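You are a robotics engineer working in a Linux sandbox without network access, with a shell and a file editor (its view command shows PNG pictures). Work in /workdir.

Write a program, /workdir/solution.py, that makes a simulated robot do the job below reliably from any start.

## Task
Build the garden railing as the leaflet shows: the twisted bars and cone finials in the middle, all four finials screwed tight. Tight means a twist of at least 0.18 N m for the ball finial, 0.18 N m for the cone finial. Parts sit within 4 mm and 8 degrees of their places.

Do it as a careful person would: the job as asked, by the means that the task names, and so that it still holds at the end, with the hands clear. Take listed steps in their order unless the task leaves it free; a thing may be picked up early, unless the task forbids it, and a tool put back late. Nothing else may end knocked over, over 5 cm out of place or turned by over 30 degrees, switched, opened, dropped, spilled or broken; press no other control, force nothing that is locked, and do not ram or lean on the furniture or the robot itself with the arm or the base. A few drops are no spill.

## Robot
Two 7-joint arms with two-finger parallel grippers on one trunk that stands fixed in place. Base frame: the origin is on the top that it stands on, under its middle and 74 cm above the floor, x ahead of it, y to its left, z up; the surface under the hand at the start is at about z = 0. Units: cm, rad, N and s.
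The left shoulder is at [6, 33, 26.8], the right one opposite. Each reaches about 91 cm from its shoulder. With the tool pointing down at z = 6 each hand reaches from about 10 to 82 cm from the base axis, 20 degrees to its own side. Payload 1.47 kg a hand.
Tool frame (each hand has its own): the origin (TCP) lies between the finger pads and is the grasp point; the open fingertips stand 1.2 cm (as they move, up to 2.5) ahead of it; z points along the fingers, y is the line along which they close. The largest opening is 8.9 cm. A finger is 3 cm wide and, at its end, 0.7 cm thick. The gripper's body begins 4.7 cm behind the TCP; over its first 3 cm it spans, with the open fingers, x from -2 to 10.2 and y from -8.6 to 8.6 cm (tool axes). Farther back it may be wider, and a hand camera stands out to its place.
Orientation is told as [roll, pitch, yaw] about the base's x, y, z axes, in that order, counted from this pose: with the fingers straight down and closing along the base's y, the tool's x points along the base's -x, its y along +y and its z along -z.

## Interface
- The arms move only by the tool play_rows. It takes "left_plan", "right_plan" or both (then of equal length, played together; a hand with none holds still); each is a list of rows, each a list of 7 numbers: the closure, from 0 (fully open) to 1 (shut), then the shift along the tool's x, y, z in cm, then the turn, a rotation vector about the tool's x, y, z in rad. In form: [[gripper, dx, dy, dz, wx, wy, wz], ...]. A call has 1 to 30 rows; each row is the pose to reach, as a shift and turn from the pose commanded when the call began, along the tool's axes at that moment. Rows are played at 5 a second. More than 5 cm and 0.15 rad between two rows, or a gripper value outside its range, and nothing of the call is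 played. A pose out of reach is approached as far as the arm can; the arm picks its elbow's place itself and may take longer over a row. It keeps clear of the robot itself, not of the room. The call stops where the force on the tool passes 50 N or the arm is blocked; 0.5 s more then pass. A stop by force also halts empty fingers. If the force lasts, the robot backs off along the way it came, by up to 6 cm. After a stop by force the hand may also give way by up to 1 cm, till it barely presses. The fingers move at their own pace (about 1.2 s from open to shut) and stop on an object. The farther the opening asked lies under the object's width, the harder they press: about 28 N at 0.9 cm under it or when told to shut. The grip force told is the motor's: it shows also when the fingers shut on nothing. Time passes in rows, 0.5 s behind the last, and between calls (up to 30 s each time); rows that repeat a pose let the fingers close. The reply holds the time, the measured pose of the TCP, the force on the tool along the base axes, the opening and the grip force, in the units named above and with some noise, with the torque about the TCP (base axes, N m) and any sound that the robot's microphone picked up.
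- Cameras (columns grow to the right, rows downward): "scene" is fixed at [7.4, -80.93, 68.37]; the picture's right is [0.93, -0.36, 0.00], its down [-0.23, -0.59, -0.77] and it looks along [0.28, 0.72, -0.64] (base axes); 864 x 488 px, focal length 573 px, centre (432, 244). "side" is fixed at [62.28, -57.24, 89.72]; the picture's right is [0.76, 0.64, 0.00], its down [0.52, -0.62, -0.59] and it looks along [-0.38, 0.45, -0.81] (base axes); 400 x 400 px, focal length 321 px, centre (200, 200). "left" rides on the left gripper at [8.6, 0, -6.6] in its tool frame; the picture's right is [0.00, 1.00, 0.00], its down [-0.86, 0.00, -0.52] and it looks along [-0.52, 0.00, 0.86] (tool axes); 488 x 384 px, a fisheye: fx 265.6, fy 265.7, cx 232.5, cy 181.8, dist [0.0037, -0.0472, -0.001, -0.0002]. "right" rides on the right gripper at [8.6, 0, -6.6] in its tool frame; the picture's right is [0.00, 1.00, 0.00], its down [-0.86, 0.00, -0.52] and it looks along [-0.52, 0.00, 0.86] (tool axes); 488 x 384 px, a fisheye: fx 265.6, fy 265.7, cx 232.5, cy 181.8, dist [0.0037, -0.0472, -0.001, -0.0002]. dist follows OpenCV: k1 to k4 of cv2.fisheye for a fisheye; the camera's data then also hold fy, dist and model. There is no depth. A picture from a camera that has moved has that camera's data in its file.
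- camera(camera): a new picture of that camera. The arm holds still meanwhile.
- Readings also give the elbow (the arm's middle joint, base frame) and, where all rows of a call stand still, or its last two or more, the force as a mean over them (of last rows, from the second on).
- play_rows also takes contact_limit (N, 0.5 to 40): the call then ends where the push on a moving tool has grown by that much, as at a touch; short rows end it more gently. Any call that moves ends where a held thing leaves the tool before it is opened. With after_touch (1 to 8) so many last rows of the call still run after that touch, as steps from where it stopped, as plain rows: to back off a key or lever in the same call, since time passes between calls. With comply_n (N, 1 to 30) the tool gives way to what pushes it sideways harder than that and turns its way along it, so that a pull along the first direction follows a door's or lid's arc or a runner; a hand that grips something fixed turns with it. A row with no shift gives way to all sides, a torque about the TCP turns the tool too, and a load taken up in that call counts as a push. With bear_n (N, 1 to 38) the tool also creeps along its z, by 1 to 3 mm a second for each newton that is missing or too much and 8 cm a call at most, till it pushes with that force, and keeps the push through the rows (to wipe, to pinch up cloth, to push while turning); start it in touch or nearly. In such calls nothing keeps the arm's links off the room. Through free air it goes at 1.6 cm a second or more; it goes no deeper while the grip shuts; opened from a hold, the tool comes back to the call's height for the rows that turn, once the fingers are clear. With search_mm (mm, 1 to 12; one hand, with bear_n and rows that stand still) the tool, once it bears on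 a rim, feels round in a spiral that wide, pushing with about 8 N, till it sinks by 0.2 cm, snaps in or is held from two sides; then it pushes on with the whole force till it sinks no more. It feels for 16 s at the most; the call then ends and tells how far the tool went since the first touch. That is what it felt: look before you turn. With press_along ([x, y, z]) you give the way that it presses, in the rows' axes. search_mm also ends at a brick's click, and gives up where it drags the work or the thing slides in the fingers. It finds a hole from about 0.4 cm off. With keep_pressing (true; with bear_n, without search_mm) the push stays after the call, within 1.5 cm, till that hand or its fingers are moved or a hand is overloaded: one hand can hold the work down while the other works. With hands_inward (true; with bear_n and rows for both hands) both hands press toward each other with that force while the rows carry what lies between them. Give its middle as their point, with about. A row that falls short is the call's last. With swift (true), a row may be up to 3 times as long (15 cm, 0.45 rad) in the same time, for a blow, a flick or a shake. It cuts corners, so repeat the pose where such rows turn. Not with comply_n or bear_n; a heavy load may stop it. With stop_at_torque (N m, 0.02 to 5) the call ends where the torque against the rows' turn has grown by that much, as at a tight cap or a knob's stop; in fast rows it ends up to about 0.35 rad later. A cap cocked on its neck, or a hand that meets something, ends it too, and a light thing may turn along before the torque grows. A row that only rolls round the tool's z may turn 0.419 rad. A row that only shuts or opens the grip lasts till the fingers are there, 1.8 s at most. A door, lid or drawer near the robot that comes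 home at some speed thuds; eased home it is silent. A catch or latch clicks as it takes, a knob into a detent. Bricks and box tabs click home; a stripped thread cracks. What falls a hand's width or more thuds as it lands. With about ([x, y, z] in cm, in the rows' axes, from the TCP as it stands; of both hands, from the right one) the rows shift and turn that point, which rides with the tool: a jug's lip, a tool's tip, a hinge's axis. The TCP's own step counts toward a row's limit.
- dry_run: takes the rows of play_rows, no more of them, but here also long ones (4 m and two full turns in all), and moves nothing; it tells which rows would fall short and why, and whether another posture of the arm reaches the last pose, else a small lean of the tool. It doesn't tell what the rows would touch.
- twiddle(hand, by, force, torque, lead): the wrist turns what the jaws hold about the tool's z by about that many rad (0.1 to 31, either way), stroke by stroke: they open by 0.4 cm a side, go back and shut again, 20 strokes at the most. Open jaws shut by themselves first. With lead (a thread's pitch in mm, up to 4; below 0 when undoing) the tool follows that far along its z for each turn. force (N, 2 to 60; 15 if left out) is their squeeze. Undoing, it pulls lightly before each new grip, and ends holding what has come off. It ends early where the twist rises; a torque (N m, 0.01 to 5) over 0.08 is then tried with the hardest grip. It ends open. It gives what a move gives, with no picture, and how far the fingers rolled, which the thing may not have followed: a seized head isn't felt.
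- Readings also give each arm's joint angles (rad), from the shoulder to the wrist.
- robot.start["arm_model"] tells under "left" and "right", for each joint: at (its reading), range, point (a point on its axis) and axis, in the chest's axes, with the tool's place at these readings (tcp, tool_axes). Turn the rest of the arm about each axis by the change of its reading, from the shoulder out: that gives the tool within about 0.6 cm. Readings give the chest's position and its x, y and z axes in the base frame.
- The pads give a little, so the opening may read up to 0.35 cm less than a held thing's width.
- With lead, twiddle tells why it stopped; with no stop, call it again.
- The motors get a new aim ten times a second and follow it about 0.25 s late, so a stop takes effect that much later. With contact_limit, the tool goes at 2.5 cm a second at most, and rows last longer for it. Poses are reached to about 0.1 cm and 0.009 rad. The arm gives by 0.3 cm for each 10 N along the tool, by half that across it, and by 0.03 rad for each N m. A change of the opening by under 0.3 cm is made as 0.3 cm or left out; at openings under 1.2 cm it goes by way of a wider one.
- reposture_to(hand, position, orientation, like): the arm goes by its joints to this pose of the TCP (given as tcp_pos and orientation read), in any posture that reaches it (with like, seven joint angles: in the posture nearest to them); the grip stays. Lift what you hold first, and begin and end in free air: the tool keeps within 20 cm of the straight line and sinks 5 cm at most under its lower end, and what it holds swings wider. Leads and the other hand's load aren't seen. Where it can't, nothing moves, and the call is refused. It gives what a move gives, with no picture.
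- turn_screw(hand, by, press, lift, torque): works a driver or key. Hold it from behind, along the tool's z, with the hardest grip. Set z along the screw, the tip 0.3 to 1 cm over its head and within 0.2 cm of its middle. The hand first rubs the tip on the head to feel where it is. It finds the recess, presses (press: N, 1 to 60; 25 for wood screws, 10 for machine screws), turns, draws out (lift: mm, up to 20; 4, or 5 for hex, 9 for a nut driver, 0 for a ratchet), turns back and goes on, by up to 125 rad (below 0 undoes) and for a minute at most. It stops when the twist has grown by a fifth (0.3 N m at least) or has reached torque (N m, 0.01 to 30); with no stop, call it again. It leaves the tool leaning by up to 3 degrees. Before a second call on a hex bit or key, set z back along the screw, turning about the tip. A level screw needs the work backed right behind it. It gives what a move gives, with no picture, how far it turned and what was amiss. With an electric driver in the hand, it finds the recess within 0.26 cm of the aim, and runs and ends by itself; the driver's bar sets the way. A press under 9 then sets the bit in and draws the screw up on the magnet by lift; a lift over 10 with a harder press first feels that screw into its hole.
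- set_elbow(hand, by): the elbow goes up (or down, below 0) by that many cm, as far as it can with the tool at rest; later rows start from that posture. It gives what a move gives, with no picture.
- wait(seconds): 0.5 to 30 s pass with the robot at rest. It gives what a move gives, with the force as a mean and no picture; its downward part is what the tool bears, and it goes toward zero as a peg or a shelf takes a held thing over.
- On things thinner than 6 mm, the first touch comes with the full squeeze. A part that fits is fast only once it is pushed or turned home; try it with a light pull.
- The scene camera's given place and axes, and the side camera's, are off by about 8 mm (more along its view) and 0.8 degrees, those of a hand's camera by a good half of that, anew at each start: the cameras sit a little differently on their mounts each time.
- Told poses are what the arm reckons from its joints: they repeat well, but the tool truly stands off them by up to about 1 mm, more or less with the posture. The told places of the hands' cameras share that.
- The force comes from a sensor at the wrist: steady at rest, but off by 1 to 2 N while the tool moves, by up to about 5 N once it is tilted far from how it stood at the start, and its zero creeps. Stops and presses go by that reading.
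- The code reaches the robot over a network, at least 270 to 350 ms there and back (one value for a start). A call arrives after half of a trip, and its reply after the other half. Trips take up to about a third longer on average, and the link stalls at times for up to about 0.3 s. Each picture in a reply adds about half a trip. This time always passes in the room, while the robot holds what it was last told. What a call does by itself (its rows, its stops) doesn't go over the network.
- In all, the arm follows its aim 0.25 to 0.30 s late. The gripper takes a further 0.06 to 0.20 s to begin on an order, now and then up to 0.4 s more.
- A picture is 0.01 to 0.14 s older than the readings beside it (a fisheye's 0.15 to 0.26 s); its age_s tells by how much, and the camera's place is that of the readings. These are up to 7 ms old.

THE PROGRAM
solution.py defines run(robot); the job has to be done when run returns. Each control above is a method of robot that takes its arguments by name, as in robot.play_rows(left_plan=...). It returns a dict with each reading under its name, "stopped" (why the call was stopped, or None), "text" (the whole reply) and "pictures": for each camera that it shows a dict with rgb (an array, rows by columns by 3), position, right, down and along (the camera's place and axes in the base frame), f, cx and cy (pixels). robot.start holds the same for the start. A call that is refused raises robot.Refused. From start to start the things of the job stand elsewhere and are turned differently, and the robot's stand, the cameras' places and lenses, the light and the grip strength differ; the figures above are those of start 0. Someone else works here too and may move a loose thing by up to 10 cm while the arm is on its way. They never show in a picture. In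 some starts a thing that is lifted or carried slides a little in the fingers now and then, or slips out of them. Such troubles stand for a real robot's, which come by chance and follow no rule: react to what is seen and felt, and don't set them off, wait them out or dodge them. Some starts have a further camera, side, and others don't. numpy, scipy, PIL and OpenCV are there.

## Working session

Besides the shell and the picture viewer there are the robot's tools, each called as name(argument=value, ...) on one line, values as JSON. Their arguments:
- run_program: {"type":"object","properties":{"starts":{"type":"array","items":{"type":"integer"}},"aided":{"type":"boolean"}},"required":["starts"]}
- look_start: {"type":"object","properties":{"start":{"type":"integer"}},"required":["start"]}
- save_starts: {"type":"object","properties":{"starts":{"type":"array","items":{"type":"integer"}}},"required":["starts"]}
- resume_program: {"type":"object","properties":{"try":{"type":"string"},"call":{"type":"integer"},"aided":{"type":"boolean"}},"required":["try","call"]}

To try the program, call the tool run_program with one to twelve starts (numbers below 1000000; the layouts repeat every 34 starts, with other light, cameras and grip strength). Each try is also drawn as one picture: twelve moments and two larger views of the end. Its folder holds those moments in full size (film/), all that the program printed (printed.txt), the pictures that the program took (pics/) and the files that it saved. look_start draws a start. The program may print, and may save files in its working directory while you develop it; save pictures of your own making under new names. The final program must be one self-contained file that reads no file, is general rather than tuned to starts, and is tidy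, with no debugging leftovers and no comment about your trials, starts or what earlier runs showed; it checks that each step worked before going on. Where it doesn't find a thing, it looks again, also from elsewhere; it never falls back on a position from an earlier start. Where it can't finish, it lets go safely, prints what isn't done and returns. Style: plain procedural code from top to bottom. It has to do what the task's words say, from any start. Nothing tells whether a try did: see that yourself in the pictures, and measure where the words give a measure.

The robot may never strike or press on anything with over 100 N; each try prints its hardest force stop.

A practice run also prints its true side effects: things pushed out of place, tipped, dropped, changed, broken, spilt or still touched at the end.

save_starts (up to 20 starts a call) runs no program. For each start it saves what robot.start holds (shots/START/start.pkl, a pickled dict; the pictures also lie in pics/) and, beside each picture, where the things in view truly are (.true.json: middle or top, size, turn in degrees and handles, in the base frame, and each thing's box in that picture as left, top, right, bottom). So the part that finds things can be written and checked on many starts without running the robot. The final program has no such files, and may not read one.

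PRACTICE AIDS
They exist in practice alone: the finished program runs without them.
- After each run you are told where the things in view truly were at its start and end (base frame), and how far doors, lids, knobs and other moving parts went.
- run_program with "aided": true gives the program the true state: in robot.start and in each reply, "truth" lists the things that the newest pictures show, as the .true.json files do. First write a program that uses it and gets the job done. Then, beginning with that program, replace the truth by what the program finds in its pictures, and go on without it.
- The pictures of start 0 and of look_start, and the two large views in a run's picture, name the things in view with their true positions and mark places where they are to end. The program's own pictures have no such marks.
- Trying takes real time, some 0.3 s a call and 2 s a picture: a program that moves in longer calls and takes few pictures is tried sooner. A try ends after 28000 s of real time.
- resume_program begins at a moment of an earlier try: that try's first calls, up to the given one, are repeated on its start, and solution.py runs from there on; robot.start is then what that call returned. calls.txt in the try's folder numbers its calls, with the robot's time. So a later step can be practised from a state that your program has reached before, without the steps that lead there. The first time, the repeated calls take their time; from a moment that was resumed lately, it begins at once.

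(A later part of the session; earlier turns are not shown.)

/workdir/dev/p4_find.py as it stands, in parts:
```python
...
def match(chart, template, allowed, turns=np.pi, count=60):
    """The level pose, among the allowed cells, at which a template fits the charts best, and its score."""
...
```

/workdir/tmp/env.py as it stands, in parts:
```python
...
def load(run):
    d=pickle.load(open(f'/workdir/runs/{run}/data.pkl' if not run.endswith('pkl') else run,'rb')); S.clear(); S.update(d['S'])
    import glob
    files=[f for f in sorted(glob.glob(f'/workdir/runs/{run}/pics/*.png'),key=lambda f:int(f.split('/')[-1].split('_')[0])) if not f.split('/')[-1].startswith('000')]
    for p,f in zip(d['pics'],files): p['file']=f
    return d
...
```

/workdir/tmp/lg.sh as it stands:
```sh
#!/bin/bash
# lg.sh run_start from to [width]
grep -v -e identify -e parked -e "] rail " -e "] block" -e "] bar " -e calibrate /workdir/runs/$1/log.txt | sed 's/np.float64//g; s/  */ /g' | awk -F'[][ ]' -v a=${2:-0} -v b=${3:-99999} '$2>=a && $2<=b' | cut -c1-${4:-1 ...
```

View /workdir/tmp/a.png

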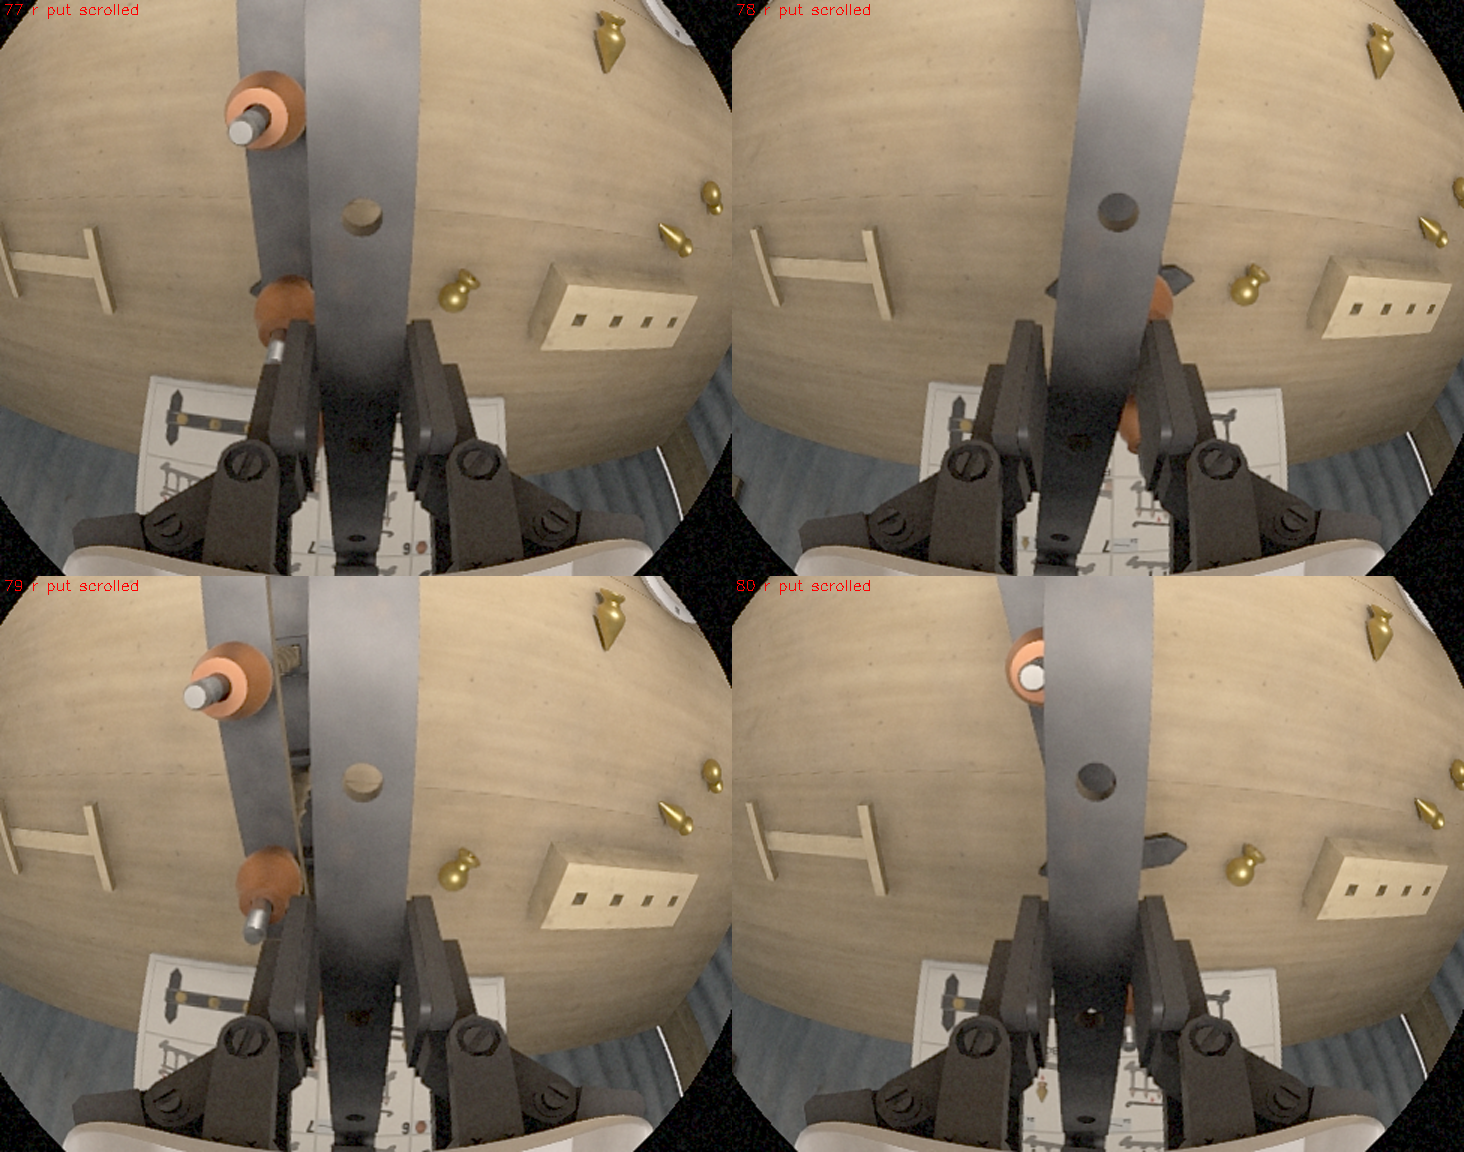

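```bash
cd /workdir; tmp/lg.sh 016_start175 600 1500 190 | grep -v -e "] held" -e "] check" -e "] pin" -e "lying bar"
```

```text
[605 p50] MOVE [28.54, -11.05, 25.07] [0.007, -0.009, 3.075] F [0.3, 0.4, -2.0] gap 0.77
[605 p50] hop [-0.05 0.15] [-0.01 0.211] 0.01
[612 p50] hop [-0.175 0. ] [-0.148 -0.017] -0.86
[616 p50] down 0.01 [28.71, -10.84, 21.68] [0.005, -0.007, 3.075] F [-0.5, 0.3, 0.6] gap 0.77
[621 p51] railing [0.019 0.006] 0.79
[621 p51] TRUE twisted bar [28.5, -11.0, 10.7] [1.2, 20.2] -1.0 0
[621 p51] PLAN twisted 4.0 left 6.7 0 False [37.116 29.876 0.8 ]
[635 p52] refit twisted [ 0.009 -0.103 0. ] 0.01 0.69 1
[638 p52] TRUE twisted bar [37.0, 29.7, 10.3] [0.8, 19.8] -77.0 0
[644 p52] grip [37.06, 29.65, 16.98] [0.003, 0.009, -1.328] F [-0.3, 0.0, -0.3] gap 0.8
[662 p54] railing [-0.287 -0.16 ] 0.91
[671 p54] over [0.006 0.024]
[673 p54] MOVE [28.77, -3.94, 20.79] [-0.004, 0.023, 0.004] F [-0.4, -0.1, -2.2] gap 0.8
[673 p54] gauge 0.01 [-0.4 -0.1 -2.2]
[681 p56] railing [ 0.011 -0.008] 0.9
[690 p56] over [0.015 0.01 ]
[690 p56] TRUE twisted bar [28.5, -11.0, 10.7] [1.2, 20.2] -1.0 0
[693 p56] in -0.84 [28.95, -2.99, 19.95] [-0.005, 0.033, -0.003] F [-0.3, -0.1, -2.2] gap 0.8
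[696 p56] MOVE [28.97, -2.97, 18.24] [-0.005, 0.035, -0.004] F [-0.9, 0.0, -2.8] gap 0.8
[696 p56] down 0.85 [28.97, -2.97, 18.24] [-0.005, 0.035, -0.004] F [-0.9, 0.0, -2.8] gap 0.8
[701 p56] MOVE [28.83, -2.91, 17.38] [-0.005, 0.026, -0.005] F [-0.2, -0.7, -1.9] gap 0.8 the left tool went since the first touch: [-0.14, 0.14, -0.86] stopped in row 3 (left hand): it sank
[701 p56] press 1.19 [28.83, -2.91, 17.38] [-0.005, 0.026, -0.005] F [-0.2, -0.7, -1.9] gap 0.8 the left tool went since the first touch: [-0.14, 0.14, -0.86] stopped in row 3 (left hand): i
[702 p56] down 0.01 [28.85, -2.98, 17.4] [-0.003, 0.026, -0.005] F [-0.7, -0.4, -2.5] gap 0.8
[707 p57] railing [-0.043 -0.048] 0.93
[707 p57] TRUE twisted bar [28.5, -3.0, 10.7] [1.2, 20.2] 0.0 0
[707 p57] PLAN plain -12.0 left 7.2 0 False [40.737 15.001 0.8 ]
[713 p58] refit plain [-0.243 -0.023 -0. ] 0.01 0.81 1
[716 p58] TRUE plain bar [40.5, 15.1, 10.3] [0.8, 19.8] -77.0 0
[722 p58] grip [40.58, 15.04, 16.94] [-0.001, 0.004, 0.241] F [-0.5, 0.3, -0.5] gap 0.8
[738 p60] railing [0.146 0.165] 0.87
[746 p60] over [0.036 0.003]
[749 p60] MOVE [28.7, -18.11, 20.77] [0.002, -0.001, 3.14] F [-0.3, 0.3, -2.1] gap 0.8
[749 p60] gauge 0.03 [-0.3 0.3 -2.1]
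[758 p62] railing [-0.002 -0.01 ] 0.8
[767 p62] over [0.041 0.034]
[767 p62] TRUE plain bar [28.8, -19.1, 14.4] [4.8, 23.9] 90.0 1
[771 p62] in -0.83 [28.87, -19.2, 19.94] [-0.005, -0.014, -3.141] F [-0.1, 0.1, -2.1] gap 0.8
[774 p62] MOVE [28.82, -19.18, 18.04] [-0.005, -0.012, -3.142] F [-0.3, -0.1, -3.3] gap 0.8
[774 p62] down 0.67 [28.82, -19.18, 18.04] [-0.005, -0.012, -3.142] F [-0.3, -0.1, -3.3] gap 0.8
[778 p62] MOVE [28.76, -19.16, 17.36] [-0.005, -0.012, -3.142] F [-0.8, 0.0, -1.6] gap 0.8 the left tool went since the first touch: [-0.09, 0.08, -0.7] stopped in row 3 (left hand): it sank
[778 p62] press 1.19 [28.76, -19.16, 17.36] [-0.005, -0.012, -3.142] F [-0.8, 0.0, -1.6] gap 0.8 the left tool went since the first touch: [-0.09, 0.08, -0.7] stopped in row 3 (left hand): i
[779 p62] down -0.01 [28.76, -19.17, 17.36] [-0.005, -0.012, -3.142] F [-0.3, 0.3, -2.2] gap 0.8
[784 p63] railing [0.074 0.052] 0.84
[784 p63] TRUE plain bar [28.5, -19.0, 10.7] [1.2, 20.2] 90.0 0
[784 p63] PLAN plain 12.0 left 7.2 0 False [38.379 24.982 0.8 ]
[790 p64] refit plain [-0.056 -0.133 -0. ] 0.0 0.91 1
[794 p64] TRUE plain bar [38.2, 24.8, 10.3] [0.8, 19.8] -77.0 0
[799 p64] grip [38.26, 24.81, 16.95] [0.002, 0.003, -1.332] F [-0.6, 0.1, -0.5] gap 0.8
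[812 p66] railing [-0.086 -0.069] 0.78
[821 p66] over [-0.013 -0.089]
[824 p66] MOVE [28.72, 4.03, 20.82] [-0.002, 0.0, 3.142] F [-0.6, 0.3, -2.6] gap 0.8
[824 p66] gauge 0.07 [-0.6 0.3 -2.6]
[831 p68] railing [-0.024 0.004] 0.76
[840 p68] over [ 0.017 -0.014]
[840 p68] TRUE plain bar [28.8, 5.0, 14.6] [5.0, 24.1] 180.0 1
[844 p68] in -0.80 [28.84, 4.95, 20.02] [0.0, -0.012, 3.142] F [-0.4, 0.4, -2.5] gap 0.8
[847 p68] MOVE [28.82, 4.92, 18.0] [0.0, -0.014, 3.142] F [-0.7, 0.6, -2.5] gap 0.8
[847 p68] down 0.58 [28.82, 4.92, 18.0] [0.0, -0.014, 3.142] F [-0.7, 0.6, -2.5] gap 0.8
[851 p68] MOVE [28.77, 4.98, 17.38] [0.0, -0.012, 3.142] F [-0.2, 0.2, -2.4] gap 0.8 the left tool went since the first touch: [-0.13, 0.06, -0.63] stopped in row 3 (left hand): it sank and 
[851 p68] press 1.16 [28.77, 4.98, 17.38] [0.0, -0.012, 3.142] F [-0.2, 0.2, -2.4] gap 0.8 the left tool went since the first touch: [-0.13, 0.06, -0.63] stopped in row 3 (left hand): it san
[852 p68] down -0.03 [28.77, 4.92, 17.39] [0.0, -0.014, 3.142] F [-0.2, 0.4, -2.4] gap 0.8
[857 p69] railing [0.052 0.003] 0.88
[857 p69] TRUE plain bar [28.5, 5.0, 10.7] [1.2, 20.2] 180.0 0
[857 p69] PLAN straight 0.0 left 6.0 0 False [ 43.878 -27.777 0.966]
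[863 p70] refit straight [-0.045 0.063 0.345] 0.0 0.67 1
[866 p71] refit straight [ 0.004 -0.013 0.043] 0.0 0.68 1
[866 p71] TRUE straight rail [43.7, -27.6, 1.6] [1.2, 2.0] -79.0 0
[873 p71] grip [43.81, -27.68, 3.24] [-0.003, 0.001, 1.763] F [-0.4, -0.2, -0.7] gap 2.4
[889 p73] railing [-0.063 -0.045] 0.82
[894 p73] over [0.003 0.012]
[894 p73] TRUE straight rail [28.5, -7.0, 20.8] [20.3, 21.2] -90.0 0
[898 p73] in -0.77 [28.5, -7.07, 21.32] [-0.001, 0.002, 1.566] F [-0.2, -0.3, -4.8] gap 2.4
[905 p73] down 0.12 [28.53, -7.12, 16.71] [-0.002, 0.007, 1.565] F [-0.7, 0.1, -3.1] gap 2.4
[911 p74] railing [-0.072 -0.112] 0.9
[911 p74] TRUE straight rail [28.5, -7.0, 15.1] [14.7, 15.5] -90.0 0
[911 p74] PLAN knuckle -12.0 left 5.7 0 False [43.464 -6.554 -0. ]
[922 p75] refit knuckle [ 0.04 -0.072 -0. ] 0.0 0.96 0.93
[926 p76] refit knuckle [-0.018 0.017 -0. ] 0.0 0.88 0.95
[926 p76] TRUE copper knuckle [43.3, -6.5, 1.5] [0.0, 3.0] -146.0 0
[931 p76] grip [43.49, -6.66, 2.84] [0.0, 0.002, 0.003] F [-0.3, 0.2, -0.3] gap 2.64
[946 p78] railing [0.134 0.095] 0.91
[952 p78] over [0.009 0.028]
[952 p78] TRUE copper knuckle [28.5, -19.2, 22.1] [20.6, 23.6] -56.0 0
[956 p78] in -0.80 [28.5, -19.04, 22.24] [-0.002, 0.002, 1.566] F [-0.4, 0.6, -1.2] gap 2.64
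[961 p78] down 0.00 [28.57, -19.08, 18.34] [-0.002, 0.002, 1.566] F [-0.8, 0.9, -0.1] gap 2.64
[967 p79] railing [-0.023 -0.049] 0.91
[967 p79] TRUE copper knuckle [28.5, -19.1, 17.0] [15.5, 18.5] -56.0 0
[967 p79] PLAN knuckle -4.0 left 5.7 0 False [ 16.886 -10.68 0. ]
[981 p80] refit knuckle [ 0.099 -0.152 -0. ] 0.0 0.86 0.92
[984 p81] refit knuckle [-0.026 -0.025 -0. ] 0.0 0.74 0.93
[984 p81] TRUE copper knuckle [17.0, -10.7, 1.5] [0.0, 3.0] 176.0 0
[990 p81] grip [17.0, -10.92, 2.8] [0.0, -0.004, -2.096] F [-0.4, 0.2, -0.7] gap 2.64
[996 p81] MOVE [17.84, -10.66, 28.08] [0.002, -0.002, -2.347] F [-0.3, 0.4, -0.4] gap 0.0 heard: thud stopped (left hand): the held thing left the tool; the commanded pose is now the measure
[996 p81] no route
[996 p81] ASTRAY the part has left the fingers
[1033 p89] railing [0.101 0.205] 0.73
[1033 p89] stock lea[65.3 -8.2 0. ] foo[28.5 -7. -0. ] res[ 43.9 -27.8 0. ] blo[38.9 22.4 0. ] scr[ 52.4 -12.4 -0.1] knu[ 17.7 -44.4 -0. ] knu[ 8.4 -23.1 0. ] knu[ 8.3 -12.6 1.3]L con[30.6 3
[1033 p89] PLAN knuckle -4.0 right 3.6 1.2 False [ 17.746 -44.431 -0. ]
[1071 p90] refit knuckle [ 0.056 -0.009 -0. ] 0.0 0.78 0.93
[1075 p91] refit knuckle [-0.017 -0.004 -0. ] 0.0 0.77 0.92
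[1075 p91] TRUE copper knuckle [17.7, -44.5, 1.5] [0.0, 3.0] -172.0 0
[1081 p91] grip [18.01, -44.52, 2.97] [0.002, -0.302, 2.618] F [-0.4, 0.5, 0.6] gap 2.59
[1088 p91] MOVE [36.41, -36.57, 28.81] [0.007, -0.281, -2.712] F [0.1, 0.7, 1.4] gap 0.0 heard: thud stopped (right hand): the held thing left the tool; the commanded pose is now the measure
[1088 p91] no route
[1088 p91] ASTRAY the part has left the fingers
[1123 p99] railing [-0.022 0.002] 0.75
[1123 p99] stock lea[65.3 -8.2 0. ] foo[28.5 -7. -0. ] res[ 43.9 -27.8 0. ] blo[38.9 22.4 0. ] scr[ 52.4 -12.5 -0.1] knu[ 32.1 -41. 1.3]L knu[ 8.4 -23.1 0. ] knu[ 8.3 -12.7 1.3]L bal[17.3 25
[1123 p99] PLAN knuckle -4.0 right 3.8 0 False [ 32.068 -41.041 1.35 ]
[1162 p100] refit knuckle [ 0.143 -0.153 0. ] 1.57 0.48 0.88
[1165 p101] refit knuckle [ 0.049 -0.064 -0. ] 1.57 0.51 0.89
[1165 p101] TRUE copper knuckle [33.6, -41.1, 1.4] [-0.8, 3.5] -33.0 110
[1171 p101] grip [34.68, -40.74, 2.65] [0.005, 1.051, 0.195] F [0.0, 0.5, 0.4] gap 2.64
[1176 p101] MOVE [34.65, -40.75, 28.08] [0.004, 1.051, 0.195] F [0.3, 0.5, 0.2] gap 2.24 heard: thud
[1176 p101] MOVE [34.66, -40.77, 28.04] [0.004, 1.051, 0.195] F [-0.2, 0.0, 0.2] gap 0.0 stopped (right hand): the held thing left the tool; the commanded pose is now the measured one
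[1176 p101] no route
[1176 p101] ASTRAY the part has left the fingers
[1216 p109] railing [0.014 0.03 ] 0.71
[1216 p109] stock lea[65.3 -8.2 0. ] foo[28.5 -7. -0. ] res[ 43.9 -27.8 0. ] blo[39. 22.4 -0. ] scr[ 52.4 -12.5 0.1] knu[ 8.4 -23.1 -0. ] knu[ 71.4 -64.9 1.3]L knu[ 8.3 -12.6 1.3]L con[30.6 
[1216 p109] PLAN knuckle -4.0 right 4.3 0 False [ 71.444 -64.852 1.35 ]
[1256 p110] refit knuckle [-0.561 0.279 -0. ] 1.57 0.33 0.65
[1256 p110] PLAN knuckle -4.0 right 3.0 0 True [ 8.298 -12.587 1.35 ]
[1302 p111] refit knuckle [ 0.038 0.11 -0. ] 1.57 0.6 0.82
[1305 p112] refit knuckle [-0.188 0.031 -0. ] 1.57 0.68 0.88
[1305 p112] TRUE copper knuckle [9.6, -12.7, 1.4] [-0.9, 3.6] 116.0 70
[1311 p112] grip [10.09, -12.64, 3.04] [-0.003, -0.56, 3.046] F [-0.1, 0.0, 0.6] gap 2.64
[1328 p112] MOVE [42.91, -50.5, 2.59] [0.002, 1.012, 1.045] F [-0.3, 0.3, 0.5] gap 2.64
[1328 p112] landed 0.63 [42.91, -50.5, 2.59] [0.002, 1.012, 1.045] F [-0.3, 0.3, 0.5] gap 2.64
[1333 p112] PLAN knuckle -4.0 right 5.7 0 False [ 42. -52. 0.]
[1359 p113] refit knuckle [-0.52 -0.274 -0. ] 0.0 0.76 0.94
[1363 p114] refit knuckle [-0.013 0.045 -0. ] 0.0 0.74 0.92
[1363 p114] TRUE copper knuckle [41.4, -52.4, 1.5] [0.0, 3.0] 8.0 0
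[1368 p114] grip [41.44, -52.32, 2.79] [-0.002, 0.0, 2.618] F [-0.3, 0.6, 0.2] gap 2.59
[1384 p116] railing [ 0.014 -0.03 ] 0.73
[1389 p116] over [0.025 0.024]
[1389 p116] TRUE copper knuckle [28.5, -11.1, 22.1] [20.6, 23.6] -52.0 0
[1393 p116] in -0.80 [28.4, -11.05, 22.19] [0.002, 0.002, 1.566] F [0.1, 1.0, -0.9] gap 2.59
[1398 p116] down 0.00 [28.5, -10.95, 18.29] [0.002, 0.002, 1.566] F [-0.4, 0.2, 0.7] gap 2.59
[1408 p117] railing [-0.018 -0.013] 0.89
[1408 p117] TRUE copper knuckle [28.5, -11.1, 17.0] [15.5, 18.5] -52.0 0
[1408 p117] PLAN knuckle 4.0 right 2.2 2.4 True [ 69.19 -65.367 1.35 ]
[1442 p118] refit knuckle [ 0.321 0.295 -0. ] 1.57 0.48 0.79
[1445 p119] refit knuckle [-0.042 -0.315 -0. ] 1.57 0.6 0.87
[1445 p119] TRUE copper knuckle [69.9, -64.2, 1.4] [-0.9, 3.6] -50.0 70
[1451 p119] grip [69.65, -63.41, 3.62] [0.401, -0.51, -2.107] F [0.2, 0.5, 0.2] gap 2.69
[1455 p119] MOVE [69.66, -63.47, 12.1] [0.401, -0.51, -2.106] F [0.3, 0.3, 0.0] gap 0.0 stopped (right hand): the held thing left the tool; the commanded pose is now the measured one
[1455 p119] no route
[1455 p119] ASTRAY the part has left the fingers
```

```bash
cd /workdir; tmp/lg.sh 016_start176 660 1500 230 | grep -v -e "] check" -e "] pin" -e "lying bar"; grep "] rail " runs/016_start176/log.txt
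```

```text
[664 p65] railing [ 0.066 -0.054] 0.76
[664 p65] TRUE copper knuckle [28.5, -12.9, 17.0] [15.5, 18.5] -164.0 0
[664 p65] PLAN knuckle 12.0 right 2.7 2.4 False [ 16.473 -38.892 -0. ]
[675 p66] refit knuckle [ 0.051 0.108 -0. ] 0.0 0.76 0.92
[678 p67] refit knuckle [-0.128 0.102 0. ] 0.0 0.67 0.9
[678 p67] TRUE copper knuckle [16.5, -38.8, 1.5] [0.0, 3.0] 83.0 0
[685 p67] grip [16.77, -38.91, 3.05] [0.002, -0.604, 2.616] F [0.6, 0.1, -0.2] gap 2.59
[698 p69] held knuckle [ 0.031 -0.023 -0.1 -0.001 0.049 0. ] 0.7
[698 p69] held knuckle [-0.197 -0.017 -0. 0.001 -0. -0. ] 0.3
[698 p69] railing [-0.015 0.103] 0.67
[703 p69] over [ 0.013 -0.009]
[703 p69] TRUE copper knuckle [28.5, -4.9, 22.1] [20.6, 23.6] -157.0 0
[707 p69] in -0.84 [28.44, -4.63, 22.41] [0.0, -0.602, -1.573] F [-0.4, 0.3, -1.4] gap 2.59
[713 p69] down -0.03 [28.49, -4.6, 18.52] [0.0, -0.602, -1.573] F [-0.7, 0.0, 0.0] gap 2.59
[718 p70] railing [-0.09 0.053] 0.81
[718 p70] TRUE copper knuckle [28.5, -4.9, 17.0] [15.5, 18.5] -157.0 0
[718 p70] PLAN scrolled 0.0 right 4.1 0.0 True [ 47.422 -31.283 0.756]
[727 p71] refit scrolled [-0.176 0.074 0.002] 0.72 0.92 1
[731 p72] refit scrolled [-0.029 0.002 0.018] 0.7 0.89 1
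[731 p72] TRUE scrolled rail [48.3, -31.2, 2.0] [0.0, 4.0] 97.0 40
[734 p72] MOVE [47.54, -31.17, 3.39] [0.012, 0.003, 1.704] F [0.5, -0.4, 0.5] gap 5.0
[734 p72] bad grip [47.54, -31.17, 3.39] [0.012, 0.003, 1.704] F [0.5, -0.4, 0.5] gap 5.0
[738 p72] PLAN scrolled 0.0 right 4.1 0.0 True [ 47.217 -31.206 0.776]
[747 p73] refit scrolled [0.118 0.062 0.004] 0.68 0.05 1
[747 p73] ASTRAY the scrolled rail is not where it was
[781 p81] railing [-0.007 -0.072] 0.74
[781 p81] stock lea[ 64.8 -11.3 0. ] foo[ 28.4 -16.9 0. ] res[ 39.4 -41.9 0. ] blo[42.4 1. 0. ] scr[ 49.8 -33.4 -0.3] bal[24.3 3.9 1.2]L con[14.2 25.8 1.7]L con[14.2 3.1 1.7]L bal[28.4 11.2 0. ]
[781 p81] PLAN scrolled 0.0 right 6.1 0 False [ 49.845 -33.394 -0.252]
[792 p82] refit scrolled [-0.042 0.039 0.188] 0.05 0.76 1
[796 p83] refit scrolled [-0.015 0.074 0.011] 0.05 0.82 1
[796 p83] TRUE scrolled rail [49.8, -33.4, 1.6] [0.0, 3.2] 98.0 0
[802 p83] MOVE [49.72, -33.35, 3.23] [-0.052, -0.005, 1.709] F [0.0, -0.1, 0.6] gap 0.0 stops so far: 1, the hardest at 50 N stopped in row 1 (right hand): the force on the tool passed its limit at 50 N (the readings are from afte
[802 p83] bad grip [49.72, -33.35, 3.23] [-0.052, -0.005, 1.709] F [0.0, -0.1, 0.6] gap 0.0 stops so far: 1, the hardest at 50 N stopped in row 1 (right hand): the force on the tool passed its limit at 50 N (the readings are from 
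[807 p83] PLAN scrolled 0.0 right 6.5 0 False [ 49.789 -33.281 -0.053]
[814 p84] refit scrolled [ 0.278 -0.312 0. ] 0.01 0.09 1
[814 p84] ASTRAY the scrolled rail is not where it was
[845 p92] railing [-0.005 0.025] 0.7
[845 p92] stock lea[ 64.8 -11.3 0. ] foo[ 28.4 -16.9 0. ] res[ 39.4 -41.9 0. ] blo[42.4 1.1 0. ] scr[ 50.7 -33.4 -0.4] bal[24.3 3.9 1.2]L con[14.2 25.8 1.7]L con[14.2 3.1 1.7]L bal[28.3 11.2 0. ]
[845 p92] PLAN scrolled 0.0 right 5.0 0 False [ 50.735 -33.4 -0.399]
[858 p93] refit scrolled [-0.101 0.162 0.297] 0.04 0.58 1
[861 p94] refit scrolled [0.11 0.599 1.051] 0.07 0.55 1
[861 p94] TRUE scrolled rail [50.7, -33.4, 1.6] [0.0, 3.2] 98.0 0
[867 p94] bad grip [51.03, -32.75, 4.04] [-0.056, 0.049, -1.435] F [-0.1, 0.2, 0.0] gap 0.0 stops so far: 1, the hardest at 50 N
[872 p94] PLAN scrolled 0.0 right -0.0 0 False [ 50.744 -32.639 0.95 ]
[885 p95] refit scrolled [-0.088 -0.02 0.249] 0.06 0.45 1
[888 p96] refit scrolled [-0.129 0.108 -1.026] 0.05 0.64 1
[888 p96] TRUE scrolled rail [50.7, -33.4, 1.6] [0.0, 3.2] 98.0 0
[894 p96] grip [50.62, -32.47, 2.77] [0.038, 0.022, 1.712] F [-0.2, 0.1, 0.1] gap 2.41 stops so far: 1, the hardest at 50 N
[903 p96] MOVE [31.77, -19.44, 28.31] [0.007, 0.0, -1.601] F [-0.3, -0.1, -0.4] gap 0.0 stops so far: 1, the hardest at 50 N stopped (right hand): the held thing left the tool; the commanded pose is now the measured one
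[903 p96] no route
[903 p96] ASTRAY the part has left the fingers
[937 p104] railing [0.016 0.041] 0.63
[937 p104] stock lea[ 64.8 -11.3 0. ] foo[ 28.4 -16.9 0. ] res[ 39.4 -41.9 0. ] blo[42.4 1.1 0. ] scr[ 31.7 -16.5 2.3]L bal[24.4 3.9 1.2]L con[14.2 3.1 1.7]L con[14.2 25.8 1.7]L bal[28.4 11.2 0. ]
[39 p8] rail straight 0.92 [0.72, 0.71, 0.69, 0.67] [ 39.453 -42.116   0.96 ] 0.01
[39 p8] rail scrolled 0.83 [0.51, 0.47, 0.86, 0.49] [ 47.249 -31.243   0.68 ] 0.77
[105 p18] rail straight 0.91 [0.74, 0.77, 0.74, 0.64] [ 39.406 -41.905   1.255] 0.03
[105 p18] rail scrolled 0.79 [0.45, 0.35, 0.66, 0.45] [ 47.259 -31.192   0.63 ] 0.74
[120 p20] rail straight 0.9 [0.73, 0.77, 0.75, 0.64] [ 39.415 -41.908   1.24 ] 0.03
[120 p20] rail scrolled 0.78 [0.37, 0.36, 0.57, 0.39] [ 47.422 -31.283   0.756] 0.69
[781 p81] rail scrolled 0.87 [0.82, 0.82, 0.74, 0.73] [ 49.845 -33.394  -0.252] 0.03
[845 p92] rail scrolled 0.9 [0.83, 0.81, 0.72, 0.72] [ 50.735 -33.4    -0.399] 0.02
[937 p104] rail scrolled 0.49 [0.38, 0.32, 0.36, 0.53] [ 31.719 -16.482   2.317] 1.07
```

```bash
cd /workdir; cat > tmp/t17.py <<'E'
import re,glob,sys
for f in sorted(sum([glob.glob(f'runs/{r}_start*/log.txt') for r in sys.argv[1:]],[])):
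    out=[];kind=None;t0=0
    for l in open(f):
        m=re.match(r'\[(\d+) p\d+\] (.*)',l)
        if not m: continue
        t,l=int(m[1]),m[2]
        if l.startswith('PLAN'): kind=l.split()[1][:2]+l.split()[3][0]
        if l.startswith('grip'): out.append(kind);t0=t
        if l.startswith('gauge') and abs(float(l.split()[1]))>.25: out[-1]+=f'~{float(l.split()[1]):.1f}'
        if l.startswith('ASTRAY') and 'left the' in l: out[-1]+=f'!{t-t0}s'
    print(f.split('/')[1],' '.join(out))
E
python tmp/t17.py 012 013 014 016
```

```text
012_start136 
012_start137 
012_start138 
012_start139 
012_start140 
012_start141 
012_start142 
012_start144 
012_start145 
012_start153 
012_start157 
012_start158 
013_start136 
013_start137 twl~2.4 twr!6s
013_start138 twl
013_start139 twl
013_start140 twl twr~1.8
013_start141 twl~2.2 twl~1.9 twl~1.9
013_start142 twl twr~2.0
013_start144 twl~2.4 twr~2.0~1.5
013_start145 twl twl~4.9 twl~1.9~4.0
013_start153 twr
013_start157 twl twr~1.9
013_start158 twl twl~2.0~3.7 twl~1.9
014_start136 twl twl pll pll stl knl knl knr knr knr knl scr col col col col bal bal~1.4 bar bal bal~1.4 bar
014_start137 twl twl pll~2.6 pll str knr knl knr knl knr knr
014_start139 twl twl
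014_start140 twl twl pll pll str knr knr knr knr scr cor!2s col col col col
014_start141 twl twl pll pll str knr knl knr
014_start144 twl twr!2s twl twr
014_start153 twr twr plr plr
014_start158 twl twl plr plr
016_start170 twl twl pll pll stl knl knl knl knr scr scr!7s
016_start175 twr~4.2 twl pll pll stl knl knl!6s knr!7s knr!5s knr knr knr!4s
016_start176 twl twl pll pll str knr knr knr knr scr!9s
016_start180 twl twl pll pll stl knl knr!4s knr
016_start187 twr twr!5s
016_start192 twr twr plr plr plr str knr knr knr knr scr cor cor cor bar bar
016_start195 twl twl pll pll pll
016_start201 twl twl pll pll stl knr knr knr knl scl col col col col col bal!2s bal bal!3s bal bal bal bal bal
```

```bash
cd /workdir; cat > tmp/calls.py <<'E'
import pickle,sys
d=pickle.load(open(f'/workdir/runs/{sys.argv[1]}/data.pkl','rb')); h={'l':'left','r':'right'}[sys.argv[2]]
for l in d['log']:
    if float(sys.argv[3])<=l.get('clock',0)<=float(sys.argv[4]) and h+'_tcp_pos' in l:
        a=l['args']; n=len(a.get(h+'_plan',[]))
        print(l['clock'],l['call'][:6],n or '',l[h+'_tcp_pos'],l[h+'_orientation'],'F',l[h+'_contact_force'],'T',l[h+'_wrist_torque'],l[h+'_finger_gap'],l[h+'_finger_force'],l.get('heard',''),(l['stopped'] or '')[:70])
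E
python tmp/calls.py 016_start176 r 792 806; echo; python tmp/calls.py 016_start175 l 984 998; echo;  python tmp/calls.py 016_start175 r 1079 1090; echo; python tmp/calls.py 016_start175 r 1169 1177; echo; python tmp/calls.py 016_start175 r 1449 1457
```

```text
792.5 play_r 1 [49.74, -33.48, 10.65] [-0.028, -0.003, 1.709] F [-0.1, 0.0, 0.1] T [0.02, -0.01, 0.01] 5.0 0.1  
795.9 play_r 2 [49.58, -33.39, 5.81] [-0.044, -0.009, 1.7] F [-0.3, 0.0, 0.1] T [0.01, -0.03, 0.01] 5.0 0.0  
798.4 play_r 5 [49.7, -33.32, 3.68] [-0.054, -0.007, 1.7] F [0.1, -0.2, 0.2] T [0.04, 0.02, 0.01] 5.0 0.0  
800.0 play_r 4 [49.69, -33.29, 2.87] [-0.056, -0.007, 1.7] F [-0.1, -0.4, 0.4] T [0.06, 0.01, 0.02] 5.0 0.1  
801.9 play_r 1 [49.72, -33.35, 3.23] [-0.052, -0.005, 1.709] F [0.0, -0.1, 0.6] T [0.02, 0.06, 0.01] 0.0 20.5  stopped in row 1 (right hand): the force on the tool passed its limit 
803.8 play_r 1 [49.78, -33.34, 3.23] [-0.054, -0.006, 1.708] F [0.2, -0.2, -0.2] T [0.04, 0.04, 0.02] 5.0 0.1  
805.4 play_r 3 [49.6, -33.33, 6.23] [-0.056, -0.005, 1.708] F [-0.1, -0.6, 0.2] T [0.11, -0.01, 0.01] 5.0 0.0  

984.2 play_r 3 [17.07, -10.87, 5.81] [0.0, -0.002, -2.094] F [-0.3, -0.2, -0.5] T [0.07, 0.0, 0.0] 5.31 0.1  
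986.5 play_r 5 [16.97, -10.94, 3.61] [0.0, -0.002, -2.096] F [-0.5, 0.0, -0.8] T [0.06, -0.03, 0.0] 5.31 0.1  
988.2 play_r 4 [17.01, -10.9, 2.79] [0.0, -0.002, -2.094] F [-0.4, 0.2, -0.9] T [0.02, -0.01, 0.0] 5.31 0.0  
990.1 play_r 1 [17.0, -10.92, 2.8] [0.0, -0.004, -2.096] F [-0.4, 0.2, -0.7] T [0.01, 0.01, 0.0] 2.64 27.8  
992.1 play_r 6 [16.99, -10.88, 8.26] [0.0, -0.004, -2.094] F [-0.3, -0.1, -1.5] T [0.07, 0.0, 0.0] 2.64 28.1  
994.3 play_r 5 [16.99, -10.9, 27.99] [0.0, -0.002, -2.094] F [-0.3, 0.2, -1.5] T [0.01, -0.01, -0.01] 2.64 28.6  
996.1 repost  [17.84, -10.66, 28.08] [0.002, -0.002, -2.347] F [-0.3, 0.4, -0.4] T [0.0, 0.01, 0.0] 0.0 15.0 thud stopped (left hand): the held thing left the tool; the commanded pose 
998.0 play_r 1 [17.84, -10.75, 28.07] [0.002, -0.002, -2.347] F [-0.3, 0.1, -0.5] T [0.04, 0.01, 0.0] 5.28 0.0  

1079.3 play_r 4 [18.02, -44.52, 2.97] [0.002, -0.302, 2.618] F [-0.3, 0.3, 0.1] T [-0.05, -0.06, -0.04] 5.28 0.0  
1081.0 play_r 1 [18.01, -44.52, 2.97] [0.002, -0.302, 2.618] F [-0.4, 0.5, 0.6] T [-0.06, -0.07, -0.04] 2.59 27.6  
1083.1 play_r 6 [17.99, -44.48, 8.4] [0.002, -0.302, 2.62] F [-0.1, 0.7, -0.8] T [-0.09, -0.02, -0.04] 2.59 27.9  
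1085.4 play_r 6 [27.62, -53.84, 27.98] [0.002, -0.302, 2.618] F [-0.2, 0.3, -0.6] T [-0.05, -0.06, -0.05] 2.59 27.5  
1088.0 repost  [36.41, -36.57, 28.81] [0.007, -0.281, -2.712] F [0.1, 0.7, 1.4] T [-0.02, -0.07, -0.05] 0.0 22.8 thud stopped (right hand): the held thing left the tool; the commanded pose
1089.9 play_r 1 [36.29, -37.01, 28.78] [0.002, -0.283, -2.724] F [0.0, 0.4, 0.4] T [-0.05, -0.03, -0.04] 5.31 0.1  

1169.1 play_r 4 [34.68, -40.74, 2.63] [0.004, 1.051, 0.195] F [-0.4, 0.4, -0.1] T [-0.04, -0.04, 0.01] 5.31 0.1  
1171.3 play_r 1 [34.68, -40.74, 2.65] [0.005, 1.051, 0.195] F [0.0, 0.5, 0.4] T [-0.02, -0.05, -0.02] 2.64 27.4  
1173.3 play_r 6 [34.67, -40.78, 8.19] [0.004, 1.051, 0.195] F [-0.3, 0.4, -0.6] T [-0.03, -0.07, 0.0] 2.64 28.8  
1175.5 play_r 5 [34.65, -40.75, 28.08] [0.004, 1.051, 0.195] F [0.3, 0.5, 0.2] T [-0.04, -0.03, -0.01] 2.24 1.1 thud 
1176.4 repost  [34.66, -40.77, 28.04] [0.004, 1.051, 0.195] F [-0.2, 0.0, 0.2] T [0.0, -0.06, -0.06] 0.0 20.2  stopped (right hand): the held thing left the tool; the commanded pose

1449.0 play_r 4 [69.68, -63.4, 3.68] [0.401, -0.51, -2.107] F [0.0, 0.2, 0.1] T [-0.01, -0.02, -0.06] 5.31 0.0  
1450.7 play_r 1 [69.65, -63.41, 3.62] [0.401, -0.51, -2.107] F [0.2, 0.5, 0.2] T [-0.03, 0.02, -0.09] 2.69 27.5  
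1452.7 play_r 6 [69.67, -63.34, 9.08] [0.399, -0.51, -2.105] F [0.2, 1.1, -0.5] T [-0.1, 0.02, -0.09] 2.69 27.2  
1454.1 play_r 1 [69.67, -63.35, 12.04] [0.4, -0.51, -2.107] F [-0.1, 0.5, -0.3] T [-0.08, -0.03, -0.05] 2.27 0.9  
1455.0 repost  [69.66, -63.47, 12.1] [0.401, -0.51, -2.106] F [0.3, 0.3, 0.0] T [-0.03, 0.03, -0.09] 0.0 22.5  stopped (right hand): the held thing left the tool; the commanded pose
1456.9 play_r 1 [69.67, -63.46, 12.1] [0.401, -0.51, -2.106] F [0.1, 0.3, -0.1] T [-0.04, 0.0, -0.07] 5.36 0.1  
```

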